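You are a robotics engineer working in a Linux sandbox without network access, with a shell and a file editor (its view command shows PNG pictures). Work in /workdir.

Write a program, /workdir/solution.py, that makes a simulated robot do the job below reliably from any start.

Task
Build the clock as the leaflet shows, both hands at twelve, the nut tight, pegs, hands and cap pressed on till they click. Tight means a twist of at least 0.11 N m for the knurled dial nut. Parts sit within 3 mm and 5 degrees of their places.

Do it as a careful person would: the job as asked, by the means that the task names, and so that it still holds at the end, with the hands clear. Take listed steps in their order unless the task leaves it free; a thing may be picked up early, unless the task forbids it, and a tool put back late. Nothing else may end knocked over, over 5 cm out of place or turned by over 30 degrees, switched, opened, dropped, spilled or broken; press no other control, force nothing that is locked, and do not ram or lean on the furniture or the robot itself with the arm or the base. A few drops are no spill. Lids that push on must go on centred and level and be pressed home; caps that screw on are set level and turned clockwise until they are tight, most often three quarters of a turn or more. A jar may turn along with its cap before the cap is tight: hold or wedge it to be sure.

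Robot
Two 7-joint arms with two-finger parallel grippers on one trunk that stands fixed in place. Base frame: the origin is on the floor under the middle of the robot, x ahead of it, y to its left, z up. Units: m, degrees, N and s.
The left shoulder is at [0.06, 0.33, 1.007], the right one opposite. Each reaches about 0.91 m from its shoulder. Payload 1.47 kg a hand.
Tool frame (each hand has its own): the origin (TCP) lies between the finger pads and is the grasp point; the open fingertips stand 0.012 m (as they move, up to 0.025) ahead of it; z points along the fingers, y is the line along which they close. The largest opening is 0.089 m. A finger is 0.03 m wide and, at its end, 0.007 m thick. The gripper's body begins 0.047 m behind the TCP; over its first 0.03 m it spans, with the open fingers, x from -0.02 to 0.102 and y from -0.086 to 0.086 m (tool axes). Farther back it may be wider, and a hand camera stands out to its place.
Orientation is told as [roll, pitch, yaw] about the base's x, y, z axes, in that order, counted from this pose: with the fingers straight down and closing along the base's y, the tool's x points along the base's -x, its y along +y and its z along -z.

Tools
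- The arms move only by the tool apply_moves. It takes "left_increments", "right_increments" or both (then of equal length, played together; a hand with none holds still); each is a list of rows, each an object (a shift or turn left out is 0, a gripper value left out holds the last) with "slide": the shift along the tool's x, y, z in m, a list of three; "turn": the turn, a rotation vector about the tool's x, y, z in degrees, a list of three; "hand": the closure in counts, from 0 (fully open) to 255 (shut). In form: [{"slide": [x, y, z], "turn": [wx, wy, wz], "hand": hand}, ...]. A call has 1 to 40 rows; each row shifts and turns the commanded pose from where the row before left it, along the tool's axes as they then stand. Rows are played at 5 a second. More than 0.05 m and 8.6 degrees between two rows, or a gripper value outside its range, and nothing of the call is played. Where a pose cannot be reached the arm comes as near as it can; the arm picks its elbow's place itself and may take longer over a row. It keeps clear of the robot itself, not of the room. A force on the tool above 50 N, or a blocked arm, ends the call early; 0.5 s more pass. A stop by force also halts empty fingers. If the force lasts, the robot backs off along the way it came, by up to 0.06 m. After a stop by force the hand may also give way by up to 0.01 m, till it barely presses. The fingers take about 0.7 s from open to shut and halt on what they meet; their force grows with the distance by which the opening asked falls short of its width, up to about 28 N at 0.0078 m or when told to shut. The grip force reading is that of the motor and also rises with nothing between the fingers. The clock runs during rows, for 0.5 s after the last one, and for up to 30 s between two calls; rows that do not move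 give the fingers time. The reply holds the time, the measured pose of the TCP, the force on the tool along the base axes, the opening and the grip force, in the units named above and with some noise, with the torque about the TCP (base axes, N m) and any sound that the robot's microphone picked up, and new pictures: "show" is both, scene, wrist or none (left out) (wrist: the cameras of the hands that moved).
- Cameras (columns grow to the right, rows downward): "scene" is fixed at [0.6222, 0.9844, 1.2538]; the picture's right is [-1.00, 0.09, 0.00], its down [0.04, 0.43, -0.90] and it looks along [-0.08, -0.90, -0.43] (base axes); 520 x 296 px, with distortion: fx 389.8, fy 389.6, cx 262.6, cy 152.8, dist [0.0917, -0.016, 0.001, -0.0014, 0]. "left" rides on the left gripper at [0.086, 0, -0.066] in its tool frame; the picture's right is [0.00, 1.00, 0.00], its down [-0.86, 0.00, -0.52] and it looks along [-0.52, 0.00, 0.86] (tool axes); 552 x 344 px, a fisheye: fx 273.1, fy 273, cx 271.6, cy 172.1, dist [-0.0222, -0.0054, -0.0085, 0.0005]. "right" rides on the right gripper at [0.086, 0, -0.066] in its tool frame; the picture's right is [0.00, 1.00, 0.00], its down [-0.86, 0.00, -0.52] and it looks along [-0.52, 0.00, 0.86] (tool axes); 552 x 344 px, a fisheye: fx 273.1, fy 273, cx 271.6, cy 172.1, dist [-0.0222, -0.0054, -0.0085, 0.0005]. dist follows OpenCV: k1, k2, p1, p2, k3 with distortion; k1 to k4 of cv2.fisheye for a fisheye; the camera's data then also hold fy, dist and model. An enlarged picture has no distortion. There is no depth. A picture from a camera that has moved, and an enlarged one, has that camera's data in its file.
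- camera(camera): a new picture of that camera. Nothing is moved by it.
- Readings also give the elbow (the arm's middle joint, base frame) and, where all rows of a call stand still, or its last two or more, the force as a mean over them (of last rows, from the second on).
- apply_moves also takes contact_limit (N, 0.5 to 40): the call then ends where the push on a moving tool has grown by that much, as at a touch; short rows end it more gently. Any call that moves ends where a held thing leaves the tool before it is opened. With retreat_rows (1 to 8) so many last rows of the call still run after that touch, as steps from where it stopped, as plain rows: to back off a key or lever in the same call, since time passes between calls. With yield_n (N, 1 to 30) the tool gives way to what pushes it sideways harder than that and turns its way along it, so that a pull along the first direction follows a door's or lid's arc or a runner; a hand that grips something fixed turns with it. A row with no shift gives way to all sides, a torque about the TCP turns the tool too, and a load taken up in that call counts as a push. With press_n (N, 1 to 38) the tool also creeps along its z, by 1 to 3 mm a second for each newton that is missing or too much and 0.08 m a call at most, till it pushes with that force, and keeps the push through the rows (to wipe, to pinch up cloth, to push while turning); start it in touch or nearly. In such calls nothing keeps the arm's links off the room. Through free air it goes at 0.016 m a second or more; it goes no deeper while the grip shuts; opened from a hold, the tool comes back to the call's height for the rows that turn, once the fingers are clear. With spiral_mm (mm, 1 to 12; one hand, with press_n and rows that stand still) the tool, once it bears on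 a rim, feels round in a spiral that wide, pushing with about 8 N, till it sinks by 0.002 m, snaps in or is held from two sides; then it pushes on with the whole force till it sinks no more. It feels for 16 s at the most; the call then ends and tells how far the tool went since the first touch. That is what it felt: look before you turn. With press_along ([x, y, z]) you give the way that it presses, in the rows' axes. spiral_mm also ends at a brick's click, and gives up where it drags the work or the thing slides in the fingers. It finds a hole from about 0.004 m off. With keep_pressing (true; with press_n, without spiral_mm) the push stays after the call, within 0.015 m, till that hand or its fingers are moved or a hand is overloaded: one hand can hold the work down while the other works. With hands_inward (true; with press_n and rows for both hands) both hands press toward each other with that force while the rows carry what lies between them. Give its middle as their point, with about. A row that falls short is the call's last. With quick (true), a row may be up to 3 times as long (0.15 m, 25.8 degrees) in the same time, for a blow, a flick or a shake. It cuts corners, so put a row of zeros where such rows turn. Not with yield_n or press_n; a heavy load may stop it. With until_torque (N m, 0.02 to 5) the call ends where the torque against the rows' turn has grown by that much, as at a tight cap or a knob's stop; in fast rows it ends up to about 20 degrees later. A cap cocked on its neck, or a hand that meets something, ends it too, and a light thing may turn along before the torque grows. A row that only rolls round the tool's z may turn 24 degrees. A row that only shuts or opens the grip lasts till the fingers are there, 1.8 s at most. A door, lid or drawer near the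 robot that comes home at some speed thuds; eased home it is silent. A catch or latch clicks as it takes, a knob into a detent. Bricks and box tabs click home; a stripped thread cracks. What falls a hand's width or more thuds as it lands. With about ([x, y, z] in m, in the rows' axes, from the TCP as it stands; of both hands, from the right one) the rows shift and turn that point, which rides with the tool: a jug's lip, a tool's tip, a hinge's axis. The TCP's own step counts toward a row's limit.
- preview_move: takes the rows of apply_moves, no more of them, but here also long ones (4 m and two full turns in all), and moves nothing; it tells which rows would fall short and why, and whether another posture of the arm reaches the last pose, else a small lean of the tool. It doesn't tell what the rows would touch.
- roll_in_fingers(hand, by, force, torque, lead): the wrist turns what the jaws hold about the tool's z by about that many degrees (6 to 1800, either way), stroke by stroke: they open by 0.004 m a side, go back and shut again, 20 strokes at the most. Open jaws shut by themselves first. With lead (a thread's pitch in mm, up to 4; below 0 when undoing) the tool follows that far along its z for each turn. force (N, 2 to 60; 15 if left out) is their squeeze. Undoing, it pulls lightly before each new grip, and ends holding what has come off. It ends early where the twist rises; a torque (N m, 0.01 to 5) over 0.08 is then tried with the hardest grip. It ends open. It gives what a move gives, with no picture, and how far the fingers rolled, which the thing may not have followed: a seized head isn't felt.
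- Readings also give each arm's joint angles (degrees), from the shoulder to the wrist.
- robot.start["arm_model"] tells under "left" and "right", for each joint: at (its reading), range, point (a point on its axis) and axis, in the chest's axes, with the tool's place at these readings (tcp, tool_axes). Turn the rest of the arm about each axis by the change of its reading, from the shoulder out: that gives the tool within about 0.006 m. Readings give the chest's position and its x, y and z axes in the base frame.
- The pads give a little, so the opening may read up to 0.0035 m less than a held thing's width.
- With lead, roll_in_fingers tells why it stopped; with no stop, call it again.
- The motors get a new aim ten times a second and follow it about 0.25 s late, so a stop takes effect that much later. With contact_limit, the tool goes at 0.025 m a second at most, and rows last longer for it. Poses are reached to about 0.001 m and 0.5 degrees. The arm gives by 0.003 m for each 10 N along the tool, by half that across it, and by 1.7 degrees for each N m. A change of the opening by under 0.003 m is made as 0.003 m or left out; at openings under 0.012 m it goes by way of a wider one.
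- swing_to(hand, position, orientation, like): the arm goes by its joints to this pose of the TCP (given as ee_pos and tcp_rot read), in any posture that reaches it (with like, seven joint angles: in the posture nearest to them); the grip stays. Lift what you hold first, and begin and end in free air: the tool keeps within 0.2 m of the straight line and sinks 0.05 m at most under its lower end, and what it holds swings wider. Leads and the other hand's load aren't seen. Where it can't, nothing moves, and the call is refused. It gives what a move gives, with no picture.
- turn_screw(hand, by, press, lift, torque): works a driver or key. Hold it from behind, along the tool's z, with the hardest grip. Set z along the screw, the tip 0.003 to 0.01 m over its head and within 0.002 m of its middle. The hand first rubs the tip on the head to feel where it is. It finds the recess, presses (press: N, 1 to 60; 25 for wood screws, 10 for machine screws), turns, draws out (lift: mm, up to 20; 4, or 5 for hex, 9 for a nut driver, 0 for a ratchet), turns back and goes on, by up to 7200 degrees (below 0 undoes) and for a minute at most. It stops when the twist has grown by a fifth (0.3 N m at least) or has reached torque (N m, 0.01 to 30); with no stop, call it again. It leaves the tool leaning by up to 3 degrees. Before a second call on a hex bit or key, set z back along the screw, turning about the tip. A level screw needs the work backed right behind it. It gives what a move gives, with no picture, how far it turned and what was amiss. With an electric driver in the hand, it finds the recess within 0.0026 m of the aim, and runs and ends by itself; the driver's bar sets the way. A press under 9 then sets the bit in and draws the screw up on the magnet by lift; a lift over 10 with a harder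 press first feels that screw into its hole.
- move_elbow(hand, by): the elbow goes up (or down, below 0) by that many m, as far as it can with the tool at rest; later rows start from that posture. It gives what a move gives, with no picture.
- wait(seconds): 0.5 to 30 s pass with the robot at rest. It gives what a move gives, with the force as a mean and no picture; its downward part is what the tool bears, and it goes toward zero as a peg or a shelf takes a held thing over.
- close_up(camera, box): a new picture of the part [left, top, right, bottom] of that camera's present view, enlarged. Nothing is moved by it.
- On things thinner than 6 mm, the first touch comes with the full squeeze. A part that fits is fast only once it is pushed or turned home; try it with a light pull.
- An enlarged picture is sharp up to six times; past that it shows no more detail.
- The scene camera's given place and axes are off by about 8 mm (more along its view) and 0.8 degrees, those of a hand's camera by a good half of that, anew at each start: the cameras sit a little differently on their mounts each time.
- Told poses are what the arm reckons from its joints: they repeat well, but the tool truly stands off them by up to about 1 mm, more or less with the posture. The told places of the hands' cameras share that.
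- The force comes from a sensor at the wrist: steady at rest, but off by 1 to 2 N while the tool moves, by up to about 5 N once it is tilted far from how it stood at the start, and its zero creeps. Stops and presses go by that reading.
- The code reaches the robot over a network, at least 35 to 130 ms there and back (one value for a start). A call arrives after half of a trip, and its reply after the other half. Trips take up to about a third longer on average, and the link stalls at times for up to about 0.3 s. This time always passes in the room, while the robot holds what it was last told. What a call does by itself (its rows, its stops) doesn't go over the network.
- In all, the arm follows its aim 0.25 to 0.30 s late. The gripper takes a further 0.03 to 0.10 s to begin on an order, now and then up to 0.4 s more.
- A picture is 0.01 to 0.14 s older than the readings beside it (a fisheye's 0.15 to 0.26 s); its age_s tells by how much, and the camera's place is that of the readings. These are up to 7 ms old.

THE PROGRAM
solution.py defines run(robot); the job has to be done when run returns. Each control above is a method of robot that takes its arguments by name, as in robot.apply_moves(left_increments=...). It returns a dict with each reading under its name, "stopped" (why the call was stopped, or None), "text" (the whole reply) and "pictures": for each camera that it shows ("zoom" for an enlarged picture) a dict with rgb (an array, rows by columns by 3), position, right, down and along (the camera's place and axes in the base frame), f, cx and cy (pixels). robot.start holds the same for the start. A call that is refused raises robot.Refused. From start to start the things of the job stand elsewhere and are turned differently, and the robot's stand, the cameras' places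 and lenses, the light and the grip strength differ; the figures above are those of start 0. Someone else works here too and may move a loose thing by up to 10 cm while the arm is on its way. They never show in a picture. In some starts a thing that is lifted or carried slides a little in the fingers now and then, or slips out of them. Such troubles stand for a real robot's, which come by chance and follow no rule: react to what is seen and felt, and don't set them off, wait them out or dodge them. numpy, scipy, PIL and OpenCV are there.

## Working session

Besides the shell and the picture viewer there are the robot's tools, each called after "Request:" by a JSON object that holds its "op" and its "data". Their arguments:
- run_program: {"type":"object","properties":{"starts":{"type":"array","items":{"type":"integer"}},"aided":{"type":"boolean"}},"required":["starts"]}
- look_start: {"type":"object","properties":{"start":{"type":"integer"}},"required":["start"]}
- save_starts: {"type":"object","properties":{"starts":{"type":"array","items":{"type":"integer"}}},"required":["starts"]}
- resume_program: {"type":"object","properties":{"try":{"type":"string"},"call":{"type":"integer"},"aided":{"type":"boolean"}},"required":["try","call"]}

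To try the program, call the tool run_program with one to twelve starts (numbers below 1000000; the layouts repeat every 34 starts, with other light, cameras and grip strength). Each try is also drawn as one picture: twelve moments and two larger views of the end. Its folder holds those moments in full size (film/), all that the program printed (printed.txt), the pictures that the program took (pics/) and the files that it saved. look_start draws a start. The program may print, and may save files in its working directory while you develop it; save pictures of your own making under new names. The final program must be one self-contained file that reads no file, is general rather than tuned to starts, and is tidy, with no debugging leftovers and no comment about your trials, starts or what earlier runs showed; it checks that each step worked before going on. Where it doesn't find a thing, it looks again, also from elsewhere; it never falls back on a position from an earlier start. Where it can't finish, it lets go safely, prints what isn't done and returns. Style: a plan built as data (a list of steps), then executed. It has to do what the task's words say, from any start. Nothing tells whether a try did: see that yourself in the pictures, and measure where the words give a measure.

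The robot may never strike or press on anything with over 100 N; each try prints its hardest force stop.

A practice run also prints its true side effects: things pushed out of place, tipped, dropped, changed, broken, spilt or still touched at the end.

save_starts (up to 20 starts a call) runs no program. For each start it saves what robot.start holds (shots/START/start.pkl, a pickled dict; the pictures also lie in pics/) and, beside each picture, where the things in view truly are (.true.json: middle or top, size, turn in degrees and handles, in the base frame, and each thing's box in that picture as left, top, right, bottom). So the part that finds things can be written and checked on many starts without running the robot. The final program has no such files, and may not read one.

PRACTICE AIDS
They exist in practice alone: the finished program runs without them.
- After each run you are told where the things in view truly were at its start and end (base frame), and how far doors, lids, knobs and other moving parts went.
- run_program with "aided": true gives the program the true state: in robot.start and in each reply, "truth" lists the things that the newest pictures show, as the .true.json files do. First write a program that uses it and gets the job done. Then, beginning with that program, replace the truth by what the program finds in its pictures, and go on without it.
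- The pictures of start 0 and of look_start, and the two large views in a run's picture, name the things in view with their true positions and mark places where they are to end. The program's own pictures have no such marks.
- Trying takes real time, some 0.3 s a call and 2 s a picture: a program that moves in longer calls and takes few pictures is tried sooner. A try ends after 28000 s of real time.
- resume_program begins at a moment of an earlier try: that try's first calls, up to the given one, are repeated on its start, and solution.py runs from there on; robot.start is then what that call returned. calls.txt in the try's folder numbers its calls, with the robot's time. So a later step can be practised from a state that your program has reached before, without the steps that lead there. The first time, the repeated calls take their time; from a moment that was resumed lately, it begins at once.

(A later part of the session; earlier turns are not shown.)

Request:
{"op": "run_program", "data": {"starts": [2,3,4,6,10,11,13,14,15,16,18,19]}}

```text
start 2: the program ran to its end; ended at 2084 s after 1537 calls; force stops 0; side effects: none; picture: runs/044_start2/film.png
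truly, at the start (base frame, m): clock case middle [0.649, 0.151, 0.761], turned -83.0 degrees; clock movement middle [0.489, 0.358, 0.778], turned -85.0 degrees; printed clock dial middle [0.629, 0.455, 0.788], turned -85.0 degrees; rubber washer middle [0.469, 0.45, 0.76], turned -85.0 degrees; brass washer middle [0.462, 0.527, 0.76], turned -85.0 degrees; teal hour peg middle [0.572, -0.168, 0.756], turned 84.0 degrees; teal hour peg middle [0.54, -0.227, 0.756], turned 20.0 degrees; orange hour peg middle [0.605, -0.151, 0.763], turned -83.0 degrees; teal hour peg middle [0.581, -0.026, 0.756], turned -44.0 degrees; teal hour peg middle [0.481, 0.007, 0.75], turned 163.0 degrees; orange hour peg middle [0.649, -0.007, 0.757], turned -26.0 degrees; teal hour peg middle [0.593, -0.089, 0.756], turned -31.0 degrees; teal hour peg middle [0.62, -0.23, 0.756], turned -21.0 degrees; orange hour peg middle [0.668, -0.223, 0.756], turned -29.0 degrees; teal hour peg middle [0.655, -0.093, 0.763], turned -83.0 degrees; teal hour peg middle [0.645, -0.152, 0.756], turned -14.0 degrees
truly, at the end (base frame, m): clock case middle [0.644, 0.151, 0.761], turned -85.0 degrees; clock movement middle [0.631, 0.15, 0.779], turned -85.0 degrees; printed clock dial middle [0.625, 0.15, 0.771], turned -85.0 degrees; rubber washer middle [0.626, 0.149, 0.768], turned -67.0 degrees; brass washer middle [0.462, 0.527, 0.76], turned -85.0 degrees; teal hour peg middle [0.574, -0.167, 0.756], turned 84.0 degrees; teal hour peg middle [0.615, -0.125, 0.756], turned 91.0 degrees; orange hour peg middle [0.69, 0.155, 0.772], turned -44.0 degrees; teal hour peg middle [0.583, -0.025, 0.756], turned -44.0 degrees; teal hour peg middle [0.481, 0.007, 0.75], turned 163.0 degrees; orange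 hour peg middle [0.619, 0.215, 0.772], turned -48.0 degrees; teal hour peg middle [0.595, -0.088, 0.756], turned -31.0 degrees; teal hour peg middle [0.662, 0.095, 0.772], turned -34.0 degrees; orange hour peg middle [0.559, 0.144, 0.772], turned -33.0 degrees; teal hour peg middle [0.684, 0.122, 0.772], turned -70.0 degrees; teal hour peg middle [0.597, 0.09, 0.772], turned -17.0 degrees
  trouble: stopped in row 4 (right hand): the arm was blocked; the commanded pose is now the measured one
  trouble: the teal peg does not come to lie so that it can be taken
  trouble: the teal peg does not come to lie so that it can be taken
  trouble: the teal peg does not come to lie so that it can be taken
  trouble: the teal peg does not come to lie so that it can be taken
  trouble: the teal peg does not come to lie so that it can be taken
FAILED 13 press a teal peg in at 5

start 3: the program ran to its end; ended at 2314 s after 1601 calls; force stops 0; side effects: none; picture: runs/044_start3/film.png
truly, at the start (base frame, m): clock case middle [0.73, -0.094, 0.766], turned -98.0 degrees; clock movement middle [0.661, 0.161, 0.782], turned -92.0 degrees; printed clock dial middle [0.801, 0.232, 0.791], turned -92.0 degrees; rubber washer middle [0.653, 0.247, 0.765], turned -92.0 degrees; brass washer middle [0.656, 0.318, 0.765], turned -92.0 degrees; teal hour peg middle [0.553, -0.354, 0.768], turned -95.0 degrees; teal hour peg middle [0.56, -0.417, 0.761], turned -159.0 degrees; orange hour peg middle [0.605, -0.359, 0.768], turned -95.0 degrees; teal hour peg middle [0.638, -0.258, 0.761], turned 49.0 degrees; teal hour peg middle [0.597, -0.236, 0.762], turned -43.0 degrees; orange hour peg middle [0.687, -0.273, 0.761], turned 9.0 degrees; teal hour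 peg middle [0.609, -0.311, 0.768], turned -95.0 degrees; teal hour peg middle [0.628, -0.393, 0.761], turned -58.0 degrees; orange hour peg middle [0.698, -0.435, 0.761], turned 22.0 degrees; teal hour peg middle [0.661, -0.316, 0.768], turned -95.0 degrees; teal hour peg middle [0.657, -0.364, 0.768], turned -95.0 degrees
truly, at the end (base frame, m): clock case middle [0.722, -0.093, 0.766], turned -98.0 degrees; clock movement middle [0.71, -0.091, 0.783], turned -98.0 degrees; printed clock dial middle [0.704, -0.091, 0.775], turned -98.0 degrees; rubber washer middle [0.705, -0.09, 0.772], turned -115.0 degrees; brass washer middle [0.704, -0.091, 0.778], turned -122.0 degrees; teal hour peg middle [0.727, -0.147, 0.776], turned -75.0 degrees; teal hour peg middle [0.681, -0.034, 0.777], turned -39.0 degrees; orange hour peg middle [0.765, -0.099, 0.776], turned -71.0 degrees; teal hour peg middle [0.656, -0.053, 0.776], turned -14.0 degrees; teal hour peg middle [0.761, -0.067, 0.776], turned -105.0 degrees; orange hour peg middle [0.644, -0.083, 0.776], turned -135.0 degrees; teal hour peg middle [0.648, -0.114, 0.776], turned -74.0 degrees; teal hour peg middle [0.742, -0.042, 0.776], turned -39.0 degrees; orange hour peg middle [0.696, -0.151, 0.776], turned -23.0 degrees; teal hour peg middle [0.667, -0.139, 0.776], turned -79.0 degrees; teal hour peg middle [0.753, -0.128, 0.776], turned -74.0 degrees
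built

start 4: the program ran to its end; ended at 1170 s after 932 calls; force stops 0; side effects: none; picture: runs/044_start4/film.png
truly, at the start (base frame, m): clock case middle [0.75, -0.084, 0.765], turned -95.0 degrees; clock movement middle [0.644, 0.166, 0.782], turned -90.0 degrees; printed clock dial middle [0.787, 0.247, 0.791], turned -90.0 degrees; rubber washer middle [0.632, 0.256, 0.764], turned -90.0 degrees; brass washer middle [0.632, 0.331, 0.764], turned -90.0 degrees; teal hour peg middle [0.582, -0.356, 0.768], turned -95.0 degrees; teal hour peg middle [0.582, -0.384, 0.761], turned -22.0 degrees; orange hour peg middle [0.632, -0.337, 0.761], turned -74.0 degrees; teal hour peg middle [0.631, -0.208, 0.755], turned 9.0 degrees; teal hour peg middle [0.573, -0.188, 0.755], turned -51.0 degrees; orange hour peg middle [0.677, -0.259, 0.761], turned -33.0 degrees; teal hour peg middle [0.665, -0.285, 0.761], turned -39.0 degrees; teal hour peg middle [0.609, -0.399, 0.761], turned -73.0 degrees; orange hour peg middle [0.681, -0.431, 0.761], turned 10.0 degrees; teal hour peg middle [0.718, -0.302, 0.761], turned -104.0 degrees; teal hour peg middle [0.691, -0.365, 0.768], turned -95.0 degrees
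truly, at the end (base frame, m): clock case middle [0.75, -0.085, 0.765], turned -95.0 degrees; clock movement middle [0.737, -0.084, 0.783], turned -95.0 degrees; printed clock dial middle [0.787, 0.247, 0.791], turned -90.0 degrees; rubber washer middle [0.731, -0.083, 0.785], turned -110.0 degrees; brass washer middle [0.632, 0.331, 0.764], turned -90.0 degrees; teal hour peg middle [0.582, -0.356, 0.768], turned -95.0 degrees; teal hour peg middle [0.582, -0.384, 0.761], turned -22.0 degrees; orange hour peg middle [0.632, -0.337, 0.761], turned -74.0 degrees; teal hour peg middle [0.631, -0.208, 0.755], turned 9.0 degrees; teal hour peg middle [0.573, -0.188, 0.755], turned -51.0 degrees; orange hour peg middle [0.677, -0.259, 0.761], turned -33.0 degrees; teal hour peg middle [0.665, -0.285, 0.761], turned -39.0 degrees; teal hour peg middle [0.609, -0.399, 0.761], turned -73.0 degrees; orange hour peg middle [0.681, -0.431, 0.761], turned 10.0 degrees; teal hour peg middle [0.718, -0.302, 0.761], turned -104.0 degrees; teal hour peg middle [0.691, -0.365, 0.768], turned -95.0 degrees
  trouble: the part does not sit in its place
  trouble: no rubber washer is found
  trouble: no rubber washer is found
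  trouble: no rubber washer is found
  trouble: no rubber washer is found
FAILED 4 put the rubber washer on the shaft

start 6: the program ran to its end; ended at 2180 s after 1568 calls; force stops 0; side effects: none; picture: runs/044_start6/film.png
truly, at the start (base frame, m): clock case middle [0.746, -0.048, 0.753], turned -86.0 degrees; clock movement middle [0.625, 0.205, 0.77], turned -87.0 degrees; printed clock dial middle [0.77, 0.296, 0.78], turned -87.0 degrees; rubber washer middle [0.609, 0.298, 0.752], turned -87.0 degrees; brass washer middle [0.605, 0.375, 0.752], turned -87.0 degrees; teal hour peg middle [0.61, -0.365, 0.748], turned 67.0 degrees; teal hour peg middle [0.635, -0.436, 0.748], turned -47.0 degrees; orange hour peg middle [0.661, -0.34, 0.756], turned -78.0 degrees; teal hour peg middle [0.639, -0.239, 0.756], turned -78.0 degrees; teal hour peg middle [0.575, -0.224, 0.749], turned -23.0 degrees; orange hour peg middle [0.686, -0.208, 0.748], turned -54.0 degrees; teal hour peg middle [0.67, -0.29, 0.748], turned 0.0 degrees; teal hour peg middle [0.658, -0.389, 0.748], turned -57.0 degrees; orange hour peg middle [0.745, -0.391, 0.748], turned -112.0 degrees; teal hour peg middle [0.733, -0.279, 0.748], turned 32.0 degrees; teal hour peg middle [0.717, -0.328, 0.756], turned -78.0 degrees
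truly, at the end (base frame, m): clock case middle [0.738, -0.047, 0.753], turned -88.0 degrees; clock movement middle [0.724, -0.047, 0.772], turned -88.0 degrees; printed clock dial middle [0.717, -0.048, 0.763], turned -88.0 degrees; rubber washer middle [0.718, -0.047, 0.76], turned -104.0 degrees; brass washer middle [0.717, -0.047, 0.766], turned -127.0 degrees; teal hour peg middle [0.749, 0.011, 0.764], turned -41.0 degrees; teal hour peg middle [0.662, -0.083, 0.764], turned -23.0 degrees; orange hour peg middle [0.784, -0.045, 0.764], turned -57.0 degrees; teal hour peg middle [0.753, -0.104, 0.764], turned -69.0 degrees; teal hour peg middle [0.774, -0.012, 0.764], turned -149.0 degrees; orange hour peg middle [0.721, -0.114, 0.764], turned -45.0 degrees; teal hour peg middle [0.659, -0.017, 0.764], turned -18.0 degrees; teal hour peg middle [0.682, 0.008, 0.764], turned -39.0 degrees; orange hour peg middle [0.715, 0.018, 0.764], turned -38.0 degrees; teal hour peg middle [0.687, -0.106, 0.764], turned -22.0 degrees; teal hour peg middle [0.776, -0.078, 0.764], turned -60.0 degrees
  trouble: stopped in row 4 (left hand): the arm was blocked; the commanded pose is now the measured one
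built

start 10: the program ran to its end; ended at 1328 s after 1077 calls; force stops 0; side effects: none; picture: runs/044_start10/film.png
truly, at the start (base frame, m): clock case middle [0.746, -0.105, 0.756], turned -89.0 degrees; clock movement middle [0.618, 0.176, 0.772], turned -82.0 degrees; printed clock dial middle [0.745, 0.272, 0.781], turned -82.0 degrees; rubber washer middle [0.595, 0.26, 0.755], turned -82.0 degrees; brass washer middle [0.585, 0.332, 0.755], turned -82.0 degrees; teal hour peg middle [0.605, -0.337, 0.752], turned -8.0 degrees; teal hour peg middle [0.61, -0.378, 0.751], turned 22.0 degrees; orange hour peg middle [0.663, -0.331, 0.751], turned -51.0 degrees; teal hour peg middle [0.685, -0.247, 0.758], turned -88.0 degrees; teal hour peg middle [0.61, -0.256, 0.751], turned -29.0 degrees; orange hour peg middle [0.727, -0.226, 0.751], turned 35.0 degrees; teal hour peg middle [0.663, -0.274, 0.751], turned 29.0 degrees; teal hour peg middle [0.655, -0.422, 0.751], turned -81.0 degrees; orange hour peg middle [0.729, -0.385, 0.751], turned -22.0 degrees; teal hour peg middle [0.71, -0.296, 0.751], turned -85.0 degrees; teal hour peg middle [0.756, -0.322, 0.751], turned -81.0 degrees
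truly, at the end (base frame, m): clock case middle [0.746, -0.105, 0.756], turned -89.0 degrees; clock movement middle [0.734, -0.106, 0.773], turned -89.0 degrees; printed clock dial middle [0.745, 0.272, 0.781], turned -82.0 degrees; rubber washer middle [0.728, -0.106, 0.774], turned -109.0 degrees; brass washer middle [0.585, 0.332, 0.755], turned -82.0 degrees; teal hour peg middle [0.605, -0.337, 0.752], turned -8.0 degrees; teal hour peg middle [0.61, -0.378, 0.751], turned 22.0 degrees; orange hour peg middle [0.663, -0.331, 0.751], turned -51.0 degrees; teal hour peg middle [0.685, -0.247, 0.758], turned -88.0 degrees; teal hour peg middle [0.61, -0.256, 0.751], turned -29.0 degrees; orange hour peg middle [0.727, -0.226, 0.751], turned 35.0 degrees; teal hour peg middle [0.663, -0.274, 0.751], turned 29.0 degrees; teal hour peg middle [0.655, -0.422, 0.751], turned -81.0 degrees; orange hour peg middle [0.729, -0.385, 0.751], turned -22.0 degrees; teal hour peg middle [0.71, -0.296, 0.751], turned -85.0 degrees; teal hour peg middle [0.756, -0.322, 0.751], turned -81.0 degrees
  trouble: the part does not sit in its place
  trouble: no rubber washer is found
  trouble: no rubber washer is found
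  trouble: no rubber washer is found
  trouble: no rubber washer is found
FAILED 4 put the rubber washer on the shaft

start 11: the program ran to its end; ended at 1072 s after 893 calls; force stops 0; side effects: none; picture: runs/044_start11/film.png
truly, at the start (base frame, m): clock case middle [0.701, 0.008, 0.754], turned -87.0 degrees; clock movement middle [0.563, 0.239, 0.771], turned -85.0 degrees; printed clock dial middle [0.704, 0.333, 0.781], turned -85.0 degrees; rubber washer middle [0.544, 0.331, 0.753], turned -85.0 degrees; brass washer middle [0.538, 0.407, 0.753], turned -85.0 degrees; teal hour peg middle [0.541, -0.273, 0.75], turned 146.0 degrees; teal hour peg middle [0.567, -0.334, 0.757], turned -87.0 degrees; orange hour peg middle [0.621, -0.28, 0.757], turned -87.0 degrees; teal hour peg middle [0.599, -0.121, 0.743], turned 114.0 degrees; teal hour peg middle [0.488, -0.191, 0.743], turned 68.0 degrees; orange hour peg middle [0.651, -0.156, 0.75], turned 35.0 degrees; teal hour peg middle [0.616, -0.215, 0.75], turned 15.0 degrees; teal hour peg middle [0.604, -0.336, 0.75], turned -100.0 degrees; orange hour peg middle [0.727, -0.344, 0.75], turned 14.0 degrees; teal hour peg middle [0.675, -0.226, 0.757], turned -87.0 degrees; teal hour peg middle [0.654, -0.296, 0.75], turned -2.0 degrees
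truly, at the end (base frame, m): clock case middle [0.701, 0.008, 0.754], turned -88.0 degrees; clock movement middle [0.688, 0.007, 0.772], turned -88.0 degrees; printed clock dial middle [0.704, 0.333, 0.781], turned -85.0 degrees; rubber washer middle [0.682, 0.007, 0.774], turned -110.0 degrees; brass washer middle [0.538, 0.407, 0.753], turned -85.0 degrees; teal hour peg middle [0.541, -0.273, 0.75], turned 146.0 degrees; teal hour peg middle [0.567, -0.334, 0.757], turned -87.0 degrees; orange hour peg middle [0.621, -0.28, 0.757], turned -87.0 degrees; teal hour peg middle [0.599, -0.121, 0.743], turned 114.0 degrees; teal hour peg middle [0.488, -0.191, 0.743], turned 68.0 degrees; orange hour peg middle [0.651, -0.156, 0.75], turned 35.0 degrees; teal hour peg middle [0.616, -0.215, 0.75], turned 15.0 degrees; teal hour peg middle [0.604, -0.336, 0.75], turned -100.0 degrees; orange hour peg middle [0.727, -0.344, 0.75], turned 14.0 degrees; teal hour peg middle [0.675, -0.226, 0.757], turned -87.0 degrees; teal hour peg middle [0.654, -0.296, 0.75], turned -2.0 degrees
  trouble: stopped in row 4 (left hand): the held thing left the tool; the commanded pose is now the measured one
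  trouble: the part does not sit in its place
  trouble: no rubber washer is found
  trouble: no rubber washer is found
  trouble: no rubber washer is found
  trouble: no rubber washer is found
FAILED 4 put the rubber washer on the shaft

start 13: the program ran to its end; ended at 2777 s after 2044 calls; force stops 0; side effects: none; picture: runs/044_start13/film.png
truly, at the start (base frame, m): clock case middle [0.674, -0.027, 0.751], turned -88.0 degrees; clock movement middle [0.5, 0.211, 0.767], turned -84.0 degrees; printed clock dial middle [0.631, 0.303, 0.776], turned -84.0 degrees; rubber washer middle [0.48, 0.297, 0.75], turned -84.0 degrees; brass washer middle [0.473, 0.369, 0.75], turned -84.0 degrees; teal hour peg middle [0.54, -0.342, 0.748], turned 16.0 degrees; teal hour peg middle [0.586, -0.405, 0.747], turned 21.0 degrees; orange hour peg middle [0.596, -0.33, 0.747], turned -72.0 degrees; teal hour peg middle [0.587, -0.161, 0.741], turned -102.0 degrees; teal hour peg middle [0.537, -0.174, 0.741], turned 33.0 degrees; orange hour peg middle [0.646, -0.196, 0.747], turned -10.0 degrees; teal hour peg middle [0.603, -0.254, 0.747], turned 71.0 degrees; teal hour peg middle [0.615, -0.386, 0.747], turned -16.0 degrees; orange hour peg middle [0.681, -0.358, 0.754], turned -82.0 degrees; teal hour peg middle [0.699, -0.281, 0.747], turned 115.0 degrees; teal hour peg middle [0.686, -0.332, 0.747], turned 31.0 degrees
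truly, at the end (base frame, m): clock case middle [0.667, -0.024, 0.751], turned -87.0 degrees; clock movement middle [0.654, -0.025, 0.769], turned -88.0 degrees; printed clock dial middle [0.648, -0.026, 0.761], turned -87.0 degrees; rubber washer middle [0.648, -0.025, 0.758], turned -50.0 degrees; brass washer middle [0.648, -0.026, 0.764], turned -74.0 degrees; teal hour peg middle [0.615, 0.027, 0.761], turned -18.0 degrees; teal hour peg middle [0.596, -0.059, 0.761], turned -49.0 degrees; orange hour peg middle [0.645, 0.037, 0.762], turned 98.0 degrees; teal hour peg middle [0.677, 0.03, 0.761], turned 3.0 degrees; teal hour peg middle [0.701, 0.008, 0.761], turned -25.0 degrees; orange hour peg middle [0.586, -0.028, 0.761], turned 16.0 degrees; teal hour peg middle [0.593, 0.003, 0.761], turned -176.0 degrees; teal hour peg middle [0.62, -0.08, 0.761], turned -32.0 degrees; orange hour peg middle [0.71, -0.022, 0.761], turned 18.0 degrees; teal hour peg middle [0.703, -0.054, 0.761], turned -28.0 degrees; teal hour peg middle [0.682, -0.077, 0.761], turned -47.0 degrees
  trouble: stopped (right hand): the held thing left the tool; the commanded pose is now the measured one
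  trouble: stopped in row 4 (right hand): the held thing left the tool; the commanded pose is now the measured one
  trouble: stopped in row 4 (right hand): the held thing left the tool; the commanded pose is now the measured one
  trouble: stopped (right hand): the held thing left the tool; the commanded pose is now the measured one
  trouble: stopped in row 4 (right hand): the held thing left the tool; the commanded pose is now the measured one
  trouble: stopped in row 4 (right hand): the held thing left the tool; the commanded pose is now the measured one
built

start 14: the simulator could not run this start; take another

start 15: the program ran to its end; ended at 738 s after 558 calls; force stops 0; side effects: none; picture: runs/044_start15/film.png
truly, at the start (base frame, m): clock case middle [0.721, -0.071, 0.747], turned -92.0 degrees; clock movement middle [0.618, 0.189, 0.763], turned -80.0 degrees; printed clock dial middle [0.737, 0.284, 0.771], turned -80.0 degrees; rubber washer middle [0.594, 0.269, 0.746], turned -80.0 degrees; brass washer middle [0.582, 0.338, 0.746], turned -80.0 degrees; teal hour peg middle [0.561, -0.339, 0.743], turned -49.0 degrees; teal hour peg middle [0.57, -0.428, 0.743], turned 179.0 degrees; orange hour peg middle [0.628, -0.345, 0.75], turned -92.0 degrees; teal hour peg middle [0.557, -0.191, 0.738], turned 36.0 degrees; teal hour peg middle [0.599, -0.225, 0.743], turned 85.0 degrees; orange hour peg middle [0.652, -0.24, 0.743], turned 152.0 degrees; teal hour peg middle [0.629, -0.299, 0.75], turned -92.0 degrees; teal hour peg middle [0.617, -0.387, 0.743], turned -4.0 degrees; orange hour peg middle [0.677, -0.393, 0.75], turned -92.0 degrees; teal hour peg middle [0.68, -0.301, 0.75], turned -92.0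 degrees; teal hour peg middle [0.678, -0.347, 0.75], turned -92.0 degrees
truly, at the end (base frame, m): clock case middle [0.721, -0.071, 0.747], turned -92.0 degrees; clock movement middle [0.662, 0.22, 0.763], turned -80.0 degrees; printed clock dial middle [0.737, 0.284, 0.771], turned -80.0 degrees; rubber washer middle [0.594, 0.269, 0.746], turned -80.0 degrees; brass washer middle [0.582, 0.338, 0.746], turned -80.0 degrees; teal hour peg middle [0.561, -0.339, 0.743], turned -49.0 degrees; teal hour peg middle [0.57, -0.428, 0.743], turned 179.0 degrees; orange hour peg middle [0.628, -0.345, 0.75], turned -92.0 degrees; teal hour peg middle [0.557, -0.191, 0.738], turned 36.0 degrees; teal hour peg middle [0.599, -0.225, 0.743], turned 85.0 degrees; orange hour peg middle [0.652, -0.24, 0.743], turned 152.0 degrees; teal hour peg middle [0.629, -0.299, 0.75], turned -92.0 degrees; teal hour peg middle [0.617, -0.387, 0.743], turned -4.0 degrees; orange hour peg middle [0.677, -0.393, 0.75], turned -92.0 degrees; teal hour peg middle [0.68, -0.301, 0.75], turned -92.0 degrees; teal hour peg middle [0.678, -0.347, 0.75], turned -92.0 degrees
  trouble: the movement has moved
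  trouble: no movement is found
  trouble: no movement is found
  trouble: no movement is found
  trouble: no movement is found
FAILED 3 put the movement in the case

start 16: the program ran to its end; ended at 945 s after 742 calls; force stops 0; side effects: none; picture: runs/044_start16/film.png
truly, at the start (base frame, m): clock case middle [0.652, -0.013, 0.766], turned -95.0 degrees; clock movement middle [0.57, 0.253, 0.783], turned -101.0 degrees; printed clock dial middle [0.731, 0.305, 0.792], turned -101.0 degrees; rubber washer middle [0.577, 0.346, 0.765], turned -101.0 degrees; brass washer middle [0.592, 0.422, 0.764], turned -101.0 degrees; teal hour peg middle [0.521, -0.307, 0.761], turned 45.0 degrees; teal hour peg middle [0.532, -0.35, 0.761], turned -18.0 degrees; orange hour peg middle [0.577, -0.303, 0.761], turned 17.0 degrees; teal hour peg middle [0.595, -0.145, 0.762], turned -117.0 degrees; teal hour peg middle [0.531, -0.173, 0.768], turned -95.0 degrees; orange hour peg middle [0.662, -0.185, 0.761], turned -42.0 degrees; teal hour peg middle [0.583, -0.228, 0.768], turned -95.0 degrees; teal hour peg middle [0.566, -0.342, 0.761], turned -95.0 degrees; orange hour peg middle [0.617, -0.333, 0.761], turned 144.0 degrees; teal hour peg middle [0.62, -0.231, 0.761], turned 46.0 degrees; teal hour peg middle [0.616, -0.274, 0.761], turned -39.0 degrees
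truly, at the end (base frame, m): clock case middle [0.652, -0.013, 0.766], turned -95.0 degrees; clock movement middle [0.638, -0.012, 0.784], turned -95.0 degrees; printed clock dial middle [0.731, 0.305, 0.792], turned -101.0 degrees; rubber washer middle [0.633, -0.011, 0.786], turned -136.0 degrees; brass washer middle [0.591, 0.422, 0.764], turned -101.0 degrees; teal hour peg middle [0.521, -0.307, 0.761], turned 45.0 degrees; teal hour peg middle [0.532, -0.35, 0.761], turned -18.0 degrees; orange hour peg middle [0.577, -0.303, 0.761], turned 17.0 degrees; teal hour peg middle [0.595, -0.145, 0.762], turned -117.0 degrees; teal hour peg middle [0.531, -0.173, 0.768], turned -95.0 degrees; orange hour peg middle [0.662, -0.185, 0.761], turned -42.0 degrees; teal hour peg middle [0.583, -0.228, 0.768], turned -95.0 degrees; teal hour peg middle [0.566, -0.342, 0.761], turned -95.0 degrees; orange hour peg middle [0.617, -0.333, 0.761], turned 144.0 degrees; teal hour peg middle [0.62, -0.231, 0.761], turned 46.0 degrees; teal hour peg middle [0.616, -0.274, 0.761], turned -39.0 degrees
  trouble: stopped in row 4 (left hand): the held thing left the tool; the commanded pose is now the measured one
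  trouble: the movement has moved
  trouble: stopped in row 25 (left hand): the held thing left the tool; the commanded pose is now the measured one
  trouble: the part does not sit in its place
  trouble: no rubber washer is found
  trouble: no rubber washer is found
  trouble: no rubber washer is found
FAILED 4 put the rubber washer on the shaft

start 18: the program ran to its end; ended at 2614 s after 1902 calls; force stops 0; side effects: ck peg1 on the floor; picture: runs/044_start18/film.png
truly, at the start (base frame, m): clock case middle [0.653, 0.027, 0.767], turned -87.0 degrees; clock movement middle [0.538, 0.245, 0.785], turned -85.0 degrees; printed clock dial middle [0.684, 0.344, 0.795], turned -85.0 degrees; rubber washer middle [0.518, 0.34, 0.766], turned -85.0 degrees; brass washer middle [0.511, 0.42, 0.765], turned -85.0 degrees; teal hour peg middle [0.508, -0.224, 0.762], turned 39.0 degrees; teal hour peg middle [0.516, -0.288, 0.762], turned 120.0 degrees; orange hour peg middle [0.588, -0.221, 0.762], turned 25.0 degrees; teal hour peg middle [0.592, -0.135, 0.769], turned -91.0 degrees; teal hour peg middle [0.533, -0.113, 0.762], turned 51.0 degrees; orange hour peg middle [0.625, -0.103, 0.763], turned -47.0 degrees; teal hour peg middle [0.591, -0.188, 0.769], turned -91.0 degrees; teal hour peg middle [0.578, -0.282, 0.762], turned -74.0 degrees; orange hour peg middle [0.672, -0.338, 0.762], turned 5.0 degrees; teal hour peg middle [0.65, -0.189, 0.769], turned -91.0 degrees; teal hour peg middle [0.634, -0.222, 0.762], turned 57.0 degrees
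truly, at the end (base frame, m): clock case middle [0.649, 0.027, 0.767], turned -87.0 degrees; clock movement middle [0.635, 0.027, 0.786], turned -86.0 degrees; printed clock dial middle [0.629, 0.026, 0.777], turned -87.0 degrees; rubber washer middle [0.629, 0.026, 0.774], turned -76.0 degrees; brass washer middle [0.511, 0.419, 0.765], turned -85.0 degrees; teal hour peg middle [0.208, -0.493, 0.016], turned -141.0 degrees; teal hour peg middle [0.659, 0.087, 0.778], turned -162.0 degrees; orange hour peg middle [0.697, 0.03, 0.778], turned -13.0 degrees; teal hour peg middle [0.666, -0.031, 0.778], turned -85.0 degrees; teal hour peg middle [0.591, 0.083, 0.778], turned 79.0 degrees; orange hour peg middle [0.633, -0.042, 0.778], turned -89.0 degrees; teal hour peg middle [0.598, -0.035, 0.778], turned -74.0 degrees; teal hour peg middle [0.568, 0.057, 0.778], turned -20.0 degrees; orange hour peg middle [0.561, 0.022, 0.779], turned -43.0 degrees; teal hour peg middle [0.69, -0.005, 0.778], turned -77.0 degrees; teal hour peg middle [0.572, -0.012, 0.778], turned -44.0 degrees
  trouble: stopped in row 4 (right hand): the held thing left the tool; the commanded pose is now the measured one
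  trouble: no teal peg is found
  trouble: no teal peg is found
  trouble: no teal peg is found
  trouble: no teal peg is found
  trouble: no teal peg is found
FAILED 17 press a teal peg in at 11

start 19: the program ran to its end; ended at 912 s after 721 calls; force stops 0; side effects: none; picture: runs/044_start19/film.png
truly, at the start (base frame, m): clock case middle [0.694, 0.119, 0.757], turned -83.0 degrees; clock movement middle [0.569, 0.393, 0.773], turned -95.0 degrees; printed clock dial middle [0.712, 0.457, 0.782], turned -95.0 degrees; rubber washer middle [0.566, 0.479, 0.756], turned -95.0 degrees; brass washer middle [0.572, 0.549, 0.756], turned -95.0 degrees; teal hour peg middle [0.585, -0.208, 0.753], turned 82.0 degrees; teal hour peg middle [0.591, -0.249, 0.753], turned 92.0 degrees; orange hour peg middle [0.686, -0.191, 0.753], turned 121.0 degrees; teal hour peg middle [0.645, -0.032, 0.758], turned -87.0 degrees; teal hour peg middle [0.592, -0.07, 0.76], turned -86.0 degrees; orange hour peg middle [0.707, -0.009, 0.747], turned -120.0 degrees; teal hour peg middle [0.648, -0.114, 0.76], turned -86.0 degrees; teal hour peg middle [0.645, -0.242, 0.753], turned 92.0 degrees; orange hour peg middle [0.748, -0.259, 0.753], turned 123.0 degrees; teal hour peg middle [0.7, -0.11, 0.76], turned -86.0 degrees; teal hour peg middle [0.703, -0.157, 0.76], turned -86.0 degrees
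truly, at the end (base frame, m): clock case middle [0.695, 0.12, 0.757], turned -83.0 degrees; clock movement middle [0.683, 0.119, 0.774], turned -83.0 degrees; printed clock dial middle [0.712, 0.457, 0.782], turned -95.0 degrees; rubber washer middle [0.677, 0.118, 0.776], turned -121.0 degrees; brass washer middle [0.572, 0.549, 0.756], turned -95.0 degrees; teal hour peg middle [0.585, -0.208, 0.753], turned 82.0 degrees; teal hour peg middle [0.591, -0.249, 0.753], turned 92.0 degrees; orange hour peg middle [0.686, -0.191, 0.753], turned 121.0 degrees; teal hour peg middle [0.645, -0.032, 0.758], turned -87.0 degrees; teal hour peg middle [0.592, -0.07, 0.76], turned -86.0 degrees; orange hour peg middle [0.707, -0.009, 0.747], turned -120.0 degrees; teal hour peg middle [0.648, -0.114, 0.76], turned -86.0 degrees; teal hour peg middle [0.645, -0.242, 0.753], turned 92.0 degrees; orange hour peg middle [0.748, -0.259, 0.753], turned 123.0 degrees; teal hour peg middle [0.7, -0.11, 0.76], turned -86.0 degrees; teal hour peg middle [0.703, -0.157, 0.76], turned -86.0 degrees
  trouble: stopped in row 24 (left hand): the held thing left the tool; the commanded pose is now the measured one
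  trouble: the part does not sit in its place
  trouble: no rubber washer is found
  trouble: no rubber washer is found
  trouble: no rubber washer is found
FAILED 4 put the rubber washer on the shaft
```

```bash
cd /workdir; cat dev/lg.sh; for s in 4 10 11; do echo "--- $s"; W=130 dev/lg.sh 044_start$s 4 22; done
```

```text
#!/bin/bash
# lg.sh run [from-step] : the log without spot lines
d=$(ls -d /workdir/runs/$1* | head -1); [ -d /workdir/runs/$1 ] && d=/workdir/runs/$1
awk -v s="===== ${2:-} " 'BEGIN{p=(s=="=====  ")} index($0,s){p=1} p' $d/log.txt | grep -v "  spot\|SAVED" | cut -c1-${W:-170} | head -${3:-200}
--- 4
[108 128s] ===== 4 put the rubber washer on the shaft cpu 8
[122 144s] inspect rubber washer ([631.9, 255.7, 763.5], [-0.4, 0.7, 0.3]) tilt 1 0.92 19.4
[125 148s] close [-0.3, -0.5, 0.0] 1.0 w 25.7 cost 0.00 ([-13.2, 0.0, 23.2], [-163.2, 11.2, -68.8])
[128 154s] picked [0.3, 0.0, -0.3] w 23.1 [0.  0.1 0.1] 0.6
[133 162s] shaft [0.1, 0.4, 0.0] 0.64
[139 173s] feel [0.0, 0.0, 0.0] [-1.0, 0.2, 0.8] through 13.9
[145 180s] clock left [0.0, 0.2, 0.0] -4.88
[146 180s] sits ([0.1, -0.2, -0.9], [-0.0, -0.0, -0.1]) 0.17 39.2
[146 180s] TROUBLE the part does not sit in its place
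[152 186s] clock left [0.3, -0.3, 0.0] -4.89
[153 186s] sits ([0.1, -0.3, -0.7], [0.0, -0.0, -0.1]) 0.18 40.3
[234 286s] inspect rubber washer ([880.5, 205.5, 755.8], [0.1, -0.1, -0.8]) tilt 0 0.16 10.0
[267 321s] inspect rubber washer ([865.0, 322.0, 764.1], [0.1, -0.1, 0.6]) tilt 0 0.02 2.4
[280 336s] inspect rubber washer ([731.9, -82.9, 777.8], [-0.1, -0.3, 0.5]) tilt 0 0.35 18.7
[334 411s] inspect rubber washer ([732.4, -82.4, 776.8], [-0.5, -1.5, 5.0]) tilt 2 0.37 18.4
[334 411s] TROUBLE no rubber washer is found
[343 422s] clock left [-0.4, 0.0, 0.0] -4.87
[344 422s] sits ([0.1, -0.3, -0.7], [0.0, -0.0, 0.0]) 0.19 39.8
[392 475s] inspect rubber washer ([880.5, 206.0, 755.1], [0.1, -0.1, -1.7]) tilt 0 0.16 9.8
[450 555s] inspect rubber washer ([731.7, -82.5, 776.1], [0.2, -0.4, 3.8]) tilt 0 0.4 19.2
[541 664s] inspect rubber washer ([732.2, -82.7, 777.4], [0.5, -0.8, 3.4]) tilt 1 0.39 19.6
[552 677s] TROUBLE no rubber washer is found
--- 10
[107 136s] ===== 4 put the rubber washer on the shaft cpu 8
[121 156s] inspect rubber washer ([594.9, 260.1, 753.3], [0.4, -0.6, -0.6]) tilt 1 0.82 19.4
[124 160s] close [0.0, 0.4, 0.0] 1.0 w 24.9 cost 0.00 ([-13.2, 0.0, 23.2], [-163.6, 9.6, -66.8])
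[129 168s] picked [-0.4, -0.3, 0.7] w 21.3 [-1.2  0.6  1.2] 0.6
[134 175s] shaft [0.0, 0.7, 0.0] 0.57
[139 185s] feel [0.0, 0.0, 0.0] [1.6, -1.0, -0.5] through 13.5
[145 193s] clock left [0.1, 0.0, 0.0] 1.0
[146 193s] sits ([0.3, -0.3, 0.2], [0.0, 0.0, 0.2]) 0.36 36.0
[146 193s] TROUBLE the part does not sit in its place
[152 199s] clock left [-0.1, 0.0, 0.0] 1.02
[153 199s] sits ([0.4, -0.3, 0.1], [0.0, 0.0, 0.3]) 0.34 36.0
[222 284s] inspect rubber washer ([719.0, 339.4, 732.0], [0.2, 0.2, 1.9]) tilt 0 0.12 7.9
[289 370s] inspect rubber washer ([826.8, 322.5, 754.9], [-0.3, 0.3, -1.3]) tilt 0 0.13 10.2
[361 460s] inspect rubber washer ([826.8, 320.9, 755.4], [-0.3, 0.2, 0.2]) tilt 0 0.13 11.5
[372 471s] inspect rubber washer ([839.7, 242.3, 750.6], [-0.1, -0.1, -1.9]) tilt 0 0.12 12.0
[383 484s] TROUBLE no rubber washer is found
[390 492s] clock left [0.0, 0.1, 0.0] 1.02
[391 492s] sits ([0.3, -0.4, 0.2], [0.0, 0.0, 0.3]) 0.36 36.0
[550 685s] inspect rubber washer ([826.9, 322.7, 754.8], [-0.3, 0.2, 0.3]) tilt 0 0.13 10.2
[611 766s] inspect rubber washer ([827.1, 320.1, 755.1], [-0.3, 0.3, 0.3]) tilt 0 0.14 10.8
[622 778s] inspect rubber washer ([840.3, 244.5, 744.2], [-0.0, -0.3, -4.9]) tilt 0 0.15 13.1
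[622 778s] TROUBLE no rubber washer is found
--- 11
[142 174s] ===== 4 put the rubber washer on the shaft cpu 9
[156 189s] inspect rubber washer ([544.3, 330.3, 751.9], [0.2, 0.2, -0.1]) tilt 0 0.96 18.0
[159 193s] close [-0.1, 0.2, 0.0] 1.0 w 26.3 cost 0.00 ([-13.2, 0.0, 23.2], [-166.1, -0.4, -69.2])
[164 200s] picked [-0.2, 0.3, -0.4] w 22.7 [ 0.4 -0.9 -0.1] 0.5
[169 208s] shaft [0.5, 0.1, 0.0] 0.62
[173 217s] feel [0.0, 0.0, 0.0] [0.3, -0.1, 1.5] through 14.3
[179 224s] clock left [0.2, 0.4, 0.0] 2.46
[180 224s] sits ([0.4, -0.4, 0.4], [-0.0, 0.0, -0.0]) 0.29 40.9
[180 224s] TROUBLE the part does not sit in its place
[186 230s] clock left [0.0, 0.0, 0.0] 2.46
[187 230s] sits ([0.4, -0.5, 0.4], [-0.0, 0.0, 0.0]) 0.31 40.9
[268 328s] inspect rubber washer ([803.8, 293.9, 741.5], [0.1, -0.2, 2.9]) tilt 0 0.12 12.3
[347 424s] inspect rubber washer ([766.0, 403.6, 737.5], [-0.0, -0.1, 2.7]) tilt 0 0.15 8.7
[347 424s] TROUBLE no rubber washer is found
[354 432s] clock left [0.1, -0.4, 0.0] 2.46
[355 432s] sits ([0.5, -0.3, 0.3], [-0.0, 0.0, -0.0]) 0.3 40.8
[381 462s] inspect rubber washer ([796.1, 380.5, 743.1], [-0.2, -0.1, -1.2]) tilt 0 0.12 12.6
[392 473s] inspect rubber washer ([802.7, 292.7, 747.9], [0.0, 0.1, -0.7]) tilt 0 0.12 10.4
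[494 598s] inspect rubber washer ([657.2, -166.9, 741.2], [0.5, 0.5, 0.5]) tilt 1 0.17 2.6
[531 642s] inspect rubber washer ([796.0, 381.5, 743.9], [-0.1, -0.2, 1.7]) tilt 0 0.12 12.1
[531 642s] TROUBLE no rubber washer is found
[538 651s] clock left [-0.1, 0.5, 0.0] 2.47
```

```bash
cd /workdir && for s in 16 19; do echo "--- $s"; W=130 dev/lg.sh 044_start$s 4 22; done; echo; W=130 dev/lg.sh 044_start16 3 40;  W=130 dev/lg.sh 044_start15 3 30
```

```text
--- 16
[168 210s] ===== 4 put the rubber washer on the shaft cpu 11
[188 236s] inspect rubber washer ([576.6, 346.7, 763.3], [0.0, 1.8, -0.3]) tilt 2 0.88 12.7
[191 240s] close [-0.2, -0.1, 0.0] 1.0 w 26.2 cost 0.00 ([-13.2, 0.0, 23.2], [164.4, 3.1, 71.2])
[195 247s] picked [0.1, -0.5, -0.4] w 23.9 [0.1 0.1 0.3] 0.9
[200 253s] shaft [-0.3, -0.2, 0.0] 0.62
[206 264s] TROUBLE stopped in row 25 (left hand): the held thing left the tool; the commanded pose is now the measured one
[214 274s] clock left [0.2, 0.3, 0.0] -4.83
[215 274s] sits ([0.0, 0.0, 0.0], [0.0, 0.0, 0.0]) 0.0 0.4
[218 278s] shaft [-0.6, -0.7, 0.0] 0.64
[223 289s] feel [0.0, 0.0, 0.0] [-0.3, 0.4, -0.2] through 14.2
[229 296s] clock left [0.0, -0.1, 0.0] -4.83
[230 296s] sits ([0.1, -0.3, -0.8], [-0.0, -0.0, -0.1]) 0.17 35.9
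[230 296s] TROUBLE the part does not sit in its place
[236 302s] clock left [0.0, -0.1, 0.0] -4.83
[237 302s] sits ([-0.1, -0.4, -0.9], [-0.0, -0.0, -0.4]) 0.16 36.4
[353 444s] inspect rubber washer ([715.8, -39.4, 756.9], [0.0, 0.1, 0.2]) tilt 0 0.12 5.0
[401 507s] TROUBLE no rubber washer is found
[408 514s] clock left [-0.1, -0.1, 0.0] -4.84
[409 514s] sits ([0.0, -0.4, -0.9], [-0.0, -0.0, -0.1]) 0.17 36.0
[515 660s] inspect rubber washer ([651.2, -187.5, 745.6], [-0.6, -0.7, 1.6]) tilt 1 0.23 6.0
[537 686s] inspect rubber washer ([625.5, -342.9, 748.4], [-0.5, -0.4, -1.0]) tilt 1 0.22 7.2
[563 724s] TROUBLE no rubber washer is found
--- 19
[109 136s] ===== 4 put the rubber washer on the shaft cpu 8
[123 155s] inspect rubber washer ([566.4, 477.8, 754.0], [-1.7, 0.6, -0.5]) tilt 2 0.89 18.8
[126 159s] close [-0.2, -0.3, 0.0] 1.0 w 24.1 cost 0.00 ([-13.2, 0.0, 23.2], [157.2, 22.3, 66.5])
[129 165s] picked [-0.6, 0.0, -0.1] w 23.7 [-0.2 -0.1  0.2] 4.5
[134 171s] shaft [0.1, 0.6, 0.0] 0.66
[140 182s] TROUBLE stopped in row 24 (left hand): the held thing left the tool; the commanded pose is now the measured one
[148 192s] clock left [0.2, 0.0, 0.0] 7.06
[149 192s] sits ([-0.2, 0.4, -0.2], [-0.0, -0.0, -0.2]) 0.01 0.6
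[152 196s] shaft [-0.3, 0.8, 0.0] 0.65
[158 208s] feel [0.0, 0.0, 0.0] [-0.2, 0.3, 0.1] through 13.1
[164 215s] clock left [0.2, 0.1, 0.0] 7.1
[165 215s] sits ([0.3, 0.3, -0.5], [-0.0, 0.0, -0.9]) 0.23 26.9
[165 215s] TROUBLE the part does not sit in its place
[171 222s] clock left [0.0, -0.4, 0.0] 7.07
[172 222s] sits ([0.5, 0.3, -0.4], [-0.0, -0.0, -0.7]) 0.21 26.8
[183 236s] inspect rubber washer ([562.5, 476.0, 758.6], [-0.4, 0.2, 0.9]) tilt 0 0.13 5.1
[207 265s] inspect rubber washer ([566.2, 551.5, 742.2], [-0.2, -0.1, 0.6]) tilt 0 0.15 2.5
[244 311s] inspect rubber washer ([812.2, -274.2, 748.9], [-0.3, -0.2, -1.5]) tilt 0 0.16 8.8
[263 334s] inspect rubber washer ([776.6, 529.6, 758.2], [-0.5, -0.3, 3.7]) tilt 1 0.1 4.6
[274 347s] inspect rubber washer ([737.0, 555.1, 742.2], [0.1, 0.0, -1.5]) tilt 0 0.04 4.1
[285 360s] inspect rubber washer ([789.0, 514.7, 742.1], [0.1, -0.2, -1.4]) tilt 0 0.1 4.0
[296 374s] inspect rubber washer ([794.7, 409.8, 756.0], [0.1, 0.3, -1.5]) tilt 0 0.12 8.7

[63 73s] ===== 3 put the movement in the case cpu 6
[79 94s] inspect movement ([564.1, 254.6, 753.9], [-0.1, -0.7, -11.2]) tilt 1 0.7 51.7
[82 98s] close [0.2, 0.0, 0.0] 0.64 w 57.7 cost 0.02 ([-11.9, 0.0, 31.5], [174.9, -0.0, 42.4])
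[87 106s] picked [-0.7, 0.2, -0.6] w 57.8 [-0.4  0.4  0.8] 27.2
[88 107s] TROUBLE stopped in row 4 (left hand): the held thing left the tool; the commanded pose is now the measured one
[99 122s] clock right [0.0, 0.2, 0.0] -4.82
[100 122s] sits ([0.0, 0.3, 0.1], [-0.0, -0.0, 3.4]) 0.02 0.1
[113 139s] inspect movement ([564.2, 254.5, 753.9], [-0.0, -0.6, -11.6]) tilt 1 0.72 52.0
[116 143s] close [0.2, -0.1, 0.0] 0.08 w 57.7 cost 0.10 ([-8.2, 0.0, 31.9], [-177.4, -0.0, -30.3])
[116 143s] TROUBLE the movement has moved
[126 156s] clock right [0.0, 0.7, 0.0] -4.85
[127 156s] sits ([0.0, 0.2, 0.1], [-0.0, -0.0, 2.7]) 0.01 0.1
[140 174s] inspect movement ([593.5, 262.0, 754.1], [0.0, 0.0, -12.6]) tilt 0 0.69 57.4
[143 177s] close [0.6, 0.1, 0.0] 0.61 w 57.7 cost 0.02 ([-11.9, 0.0, 31.5], [-174.6, -0.0, -43.6])
[146 183s] picked [-0.1, 0.1, -0.1] w 57.8 [-1.  -0.3  0.7] 27.4
[151 190s] clock left [-0.1, -0.8, 0.0] -4.84
[152 190s] in hand [0.1, -0.1, 0.0] [-0.  -0.6  0. ] 0.66
[161 203s] feel [0.0, 0.0, 0.0] [0.3, -0.4, 2.0] through 4.5
[167 210s] clock left [-0.2, -0.2, 0.0] -4.86
[168 210s] sits ([-0.4, -0.5, 2.4], [0.0, -0.0, 0.2]) 0.84 56.2
[168 210s] ===== 4 put the rubber washer on the shaft cpu 11
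[188 236s] inspect rubber washer ([576.6, 346.7, 763.3], [0.0, 1.8, -0.3]) tilt 2 0.88 12.7
[191 240s] close [-0.2, -0.1, 0.0] 1.0 w 26.2 cost 0.00 ([-13.2, 0.0, 23.2], [164.4, 3.1, 71.2])
[195 247s] picked [0.1, -0.5, -0.4] w 23.9 [0.1 0.1 0.3] 0.9
[200 253s] shaft [-0.3, -0.2, 0.0] 0.62
[206 264s] TROUBLE stopped in row 25 (left hand): the held thing left the tool; the commanded pose is now the measured one
[214 274s] clock left [0.2, 0.3, 0.0] -4.83
[215 274s] sits ([0.0, 0.0, 0.0], [0.0, 0.0, 0.0]) 0.0 0.4
[218 278s] shaft [-0.6, -0.7, 0.0] 0.64
[223 289s] feel [0.0, 0.0, 0.0] [-0.3, 0.4, -0.2] through 14.2
[229 296s] clock left [0.0, -0.1, 0.0] -4.83
[230 296s] sits ([0.1, -0.3, -0.8], [-0.0, -0.0, -0.1]) 0.17 35.9
[230 296s] TROUBLE the part does not sit in its place
[236 302s] clock left [0.0, -0.1, 0.0] -4.83
[237 302s] sits ([-0.1, -0.4, -0.9], [-0.0, -0.0, -0.4]) 0.16 36.4
[353 444s] inspect rubber washer ([715.8, -39.4, 756.9], [0.0, 0.1, 0.2]) tilt 0 0.12 5.0
[401 507s] TROUBLE no rubber washer is found
[408 514s] clock left [-0.1, -0.1, 0.0] -4.84
[409 514s] sits ([0.0, -0.4, -0.9], [-0.0, -0.0, -0.1]) 0.17 36.0
[515 660s] inspect rubber washer ([651.2, -187.5, 745.6], [-0.6, -0.7, 1.6]) tilt 1 0.23 6.0
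[63 74s] ===== 3 put the movement in the case cpu 5
[79 96s] inspect movement ([612.7, 188.3, 736.0], [0.3, -0.9, 9.6]) tilt 1 0.78 49.8
[82 100s] close [0.0, 0.0, 0.0] 0.0 w 51.7 cost 0.02 ([-11.9, 0.0, 32.6], [-174.8, -0.1, -42.2])
[82 100s] TROUBLE the movement has moved
[92 114s] clock right [-0.1, 0.0, 0.0] -1.83
[93 114s] sits ([0.0, 0.0, 0.0], [0.0, 0.0, 0.0]) 0.0 0.1
[219 286s] TROUBLE no movement is found
[228 296s] clock right [0.2, 0.3, 0.0] -1.81
[229 296s] sits ([0.0, 0.0, 0.0], [0.0, 0.0, 0.0]) 0.0 0.2
[330 433s] TROUBLE no movement is found
[339 446s] clock right [0.0, -0.2, 0.0] -1.81
[340 446s] sits ([0.0, 0.0, 0.0], [0.0, 0.0, 0.0]) 0.0 0.2
[441 574s] TROUBLE no movement is found
[450 588s] clock right [-0.1, 0.0, 0.0] -1.83
[451 588s] sits ([0.0, 0.0, 0.0], [0.0, 0.0, 0.0]) 0.0 0.2
[552 728s] TROUBLE no movement is found
```

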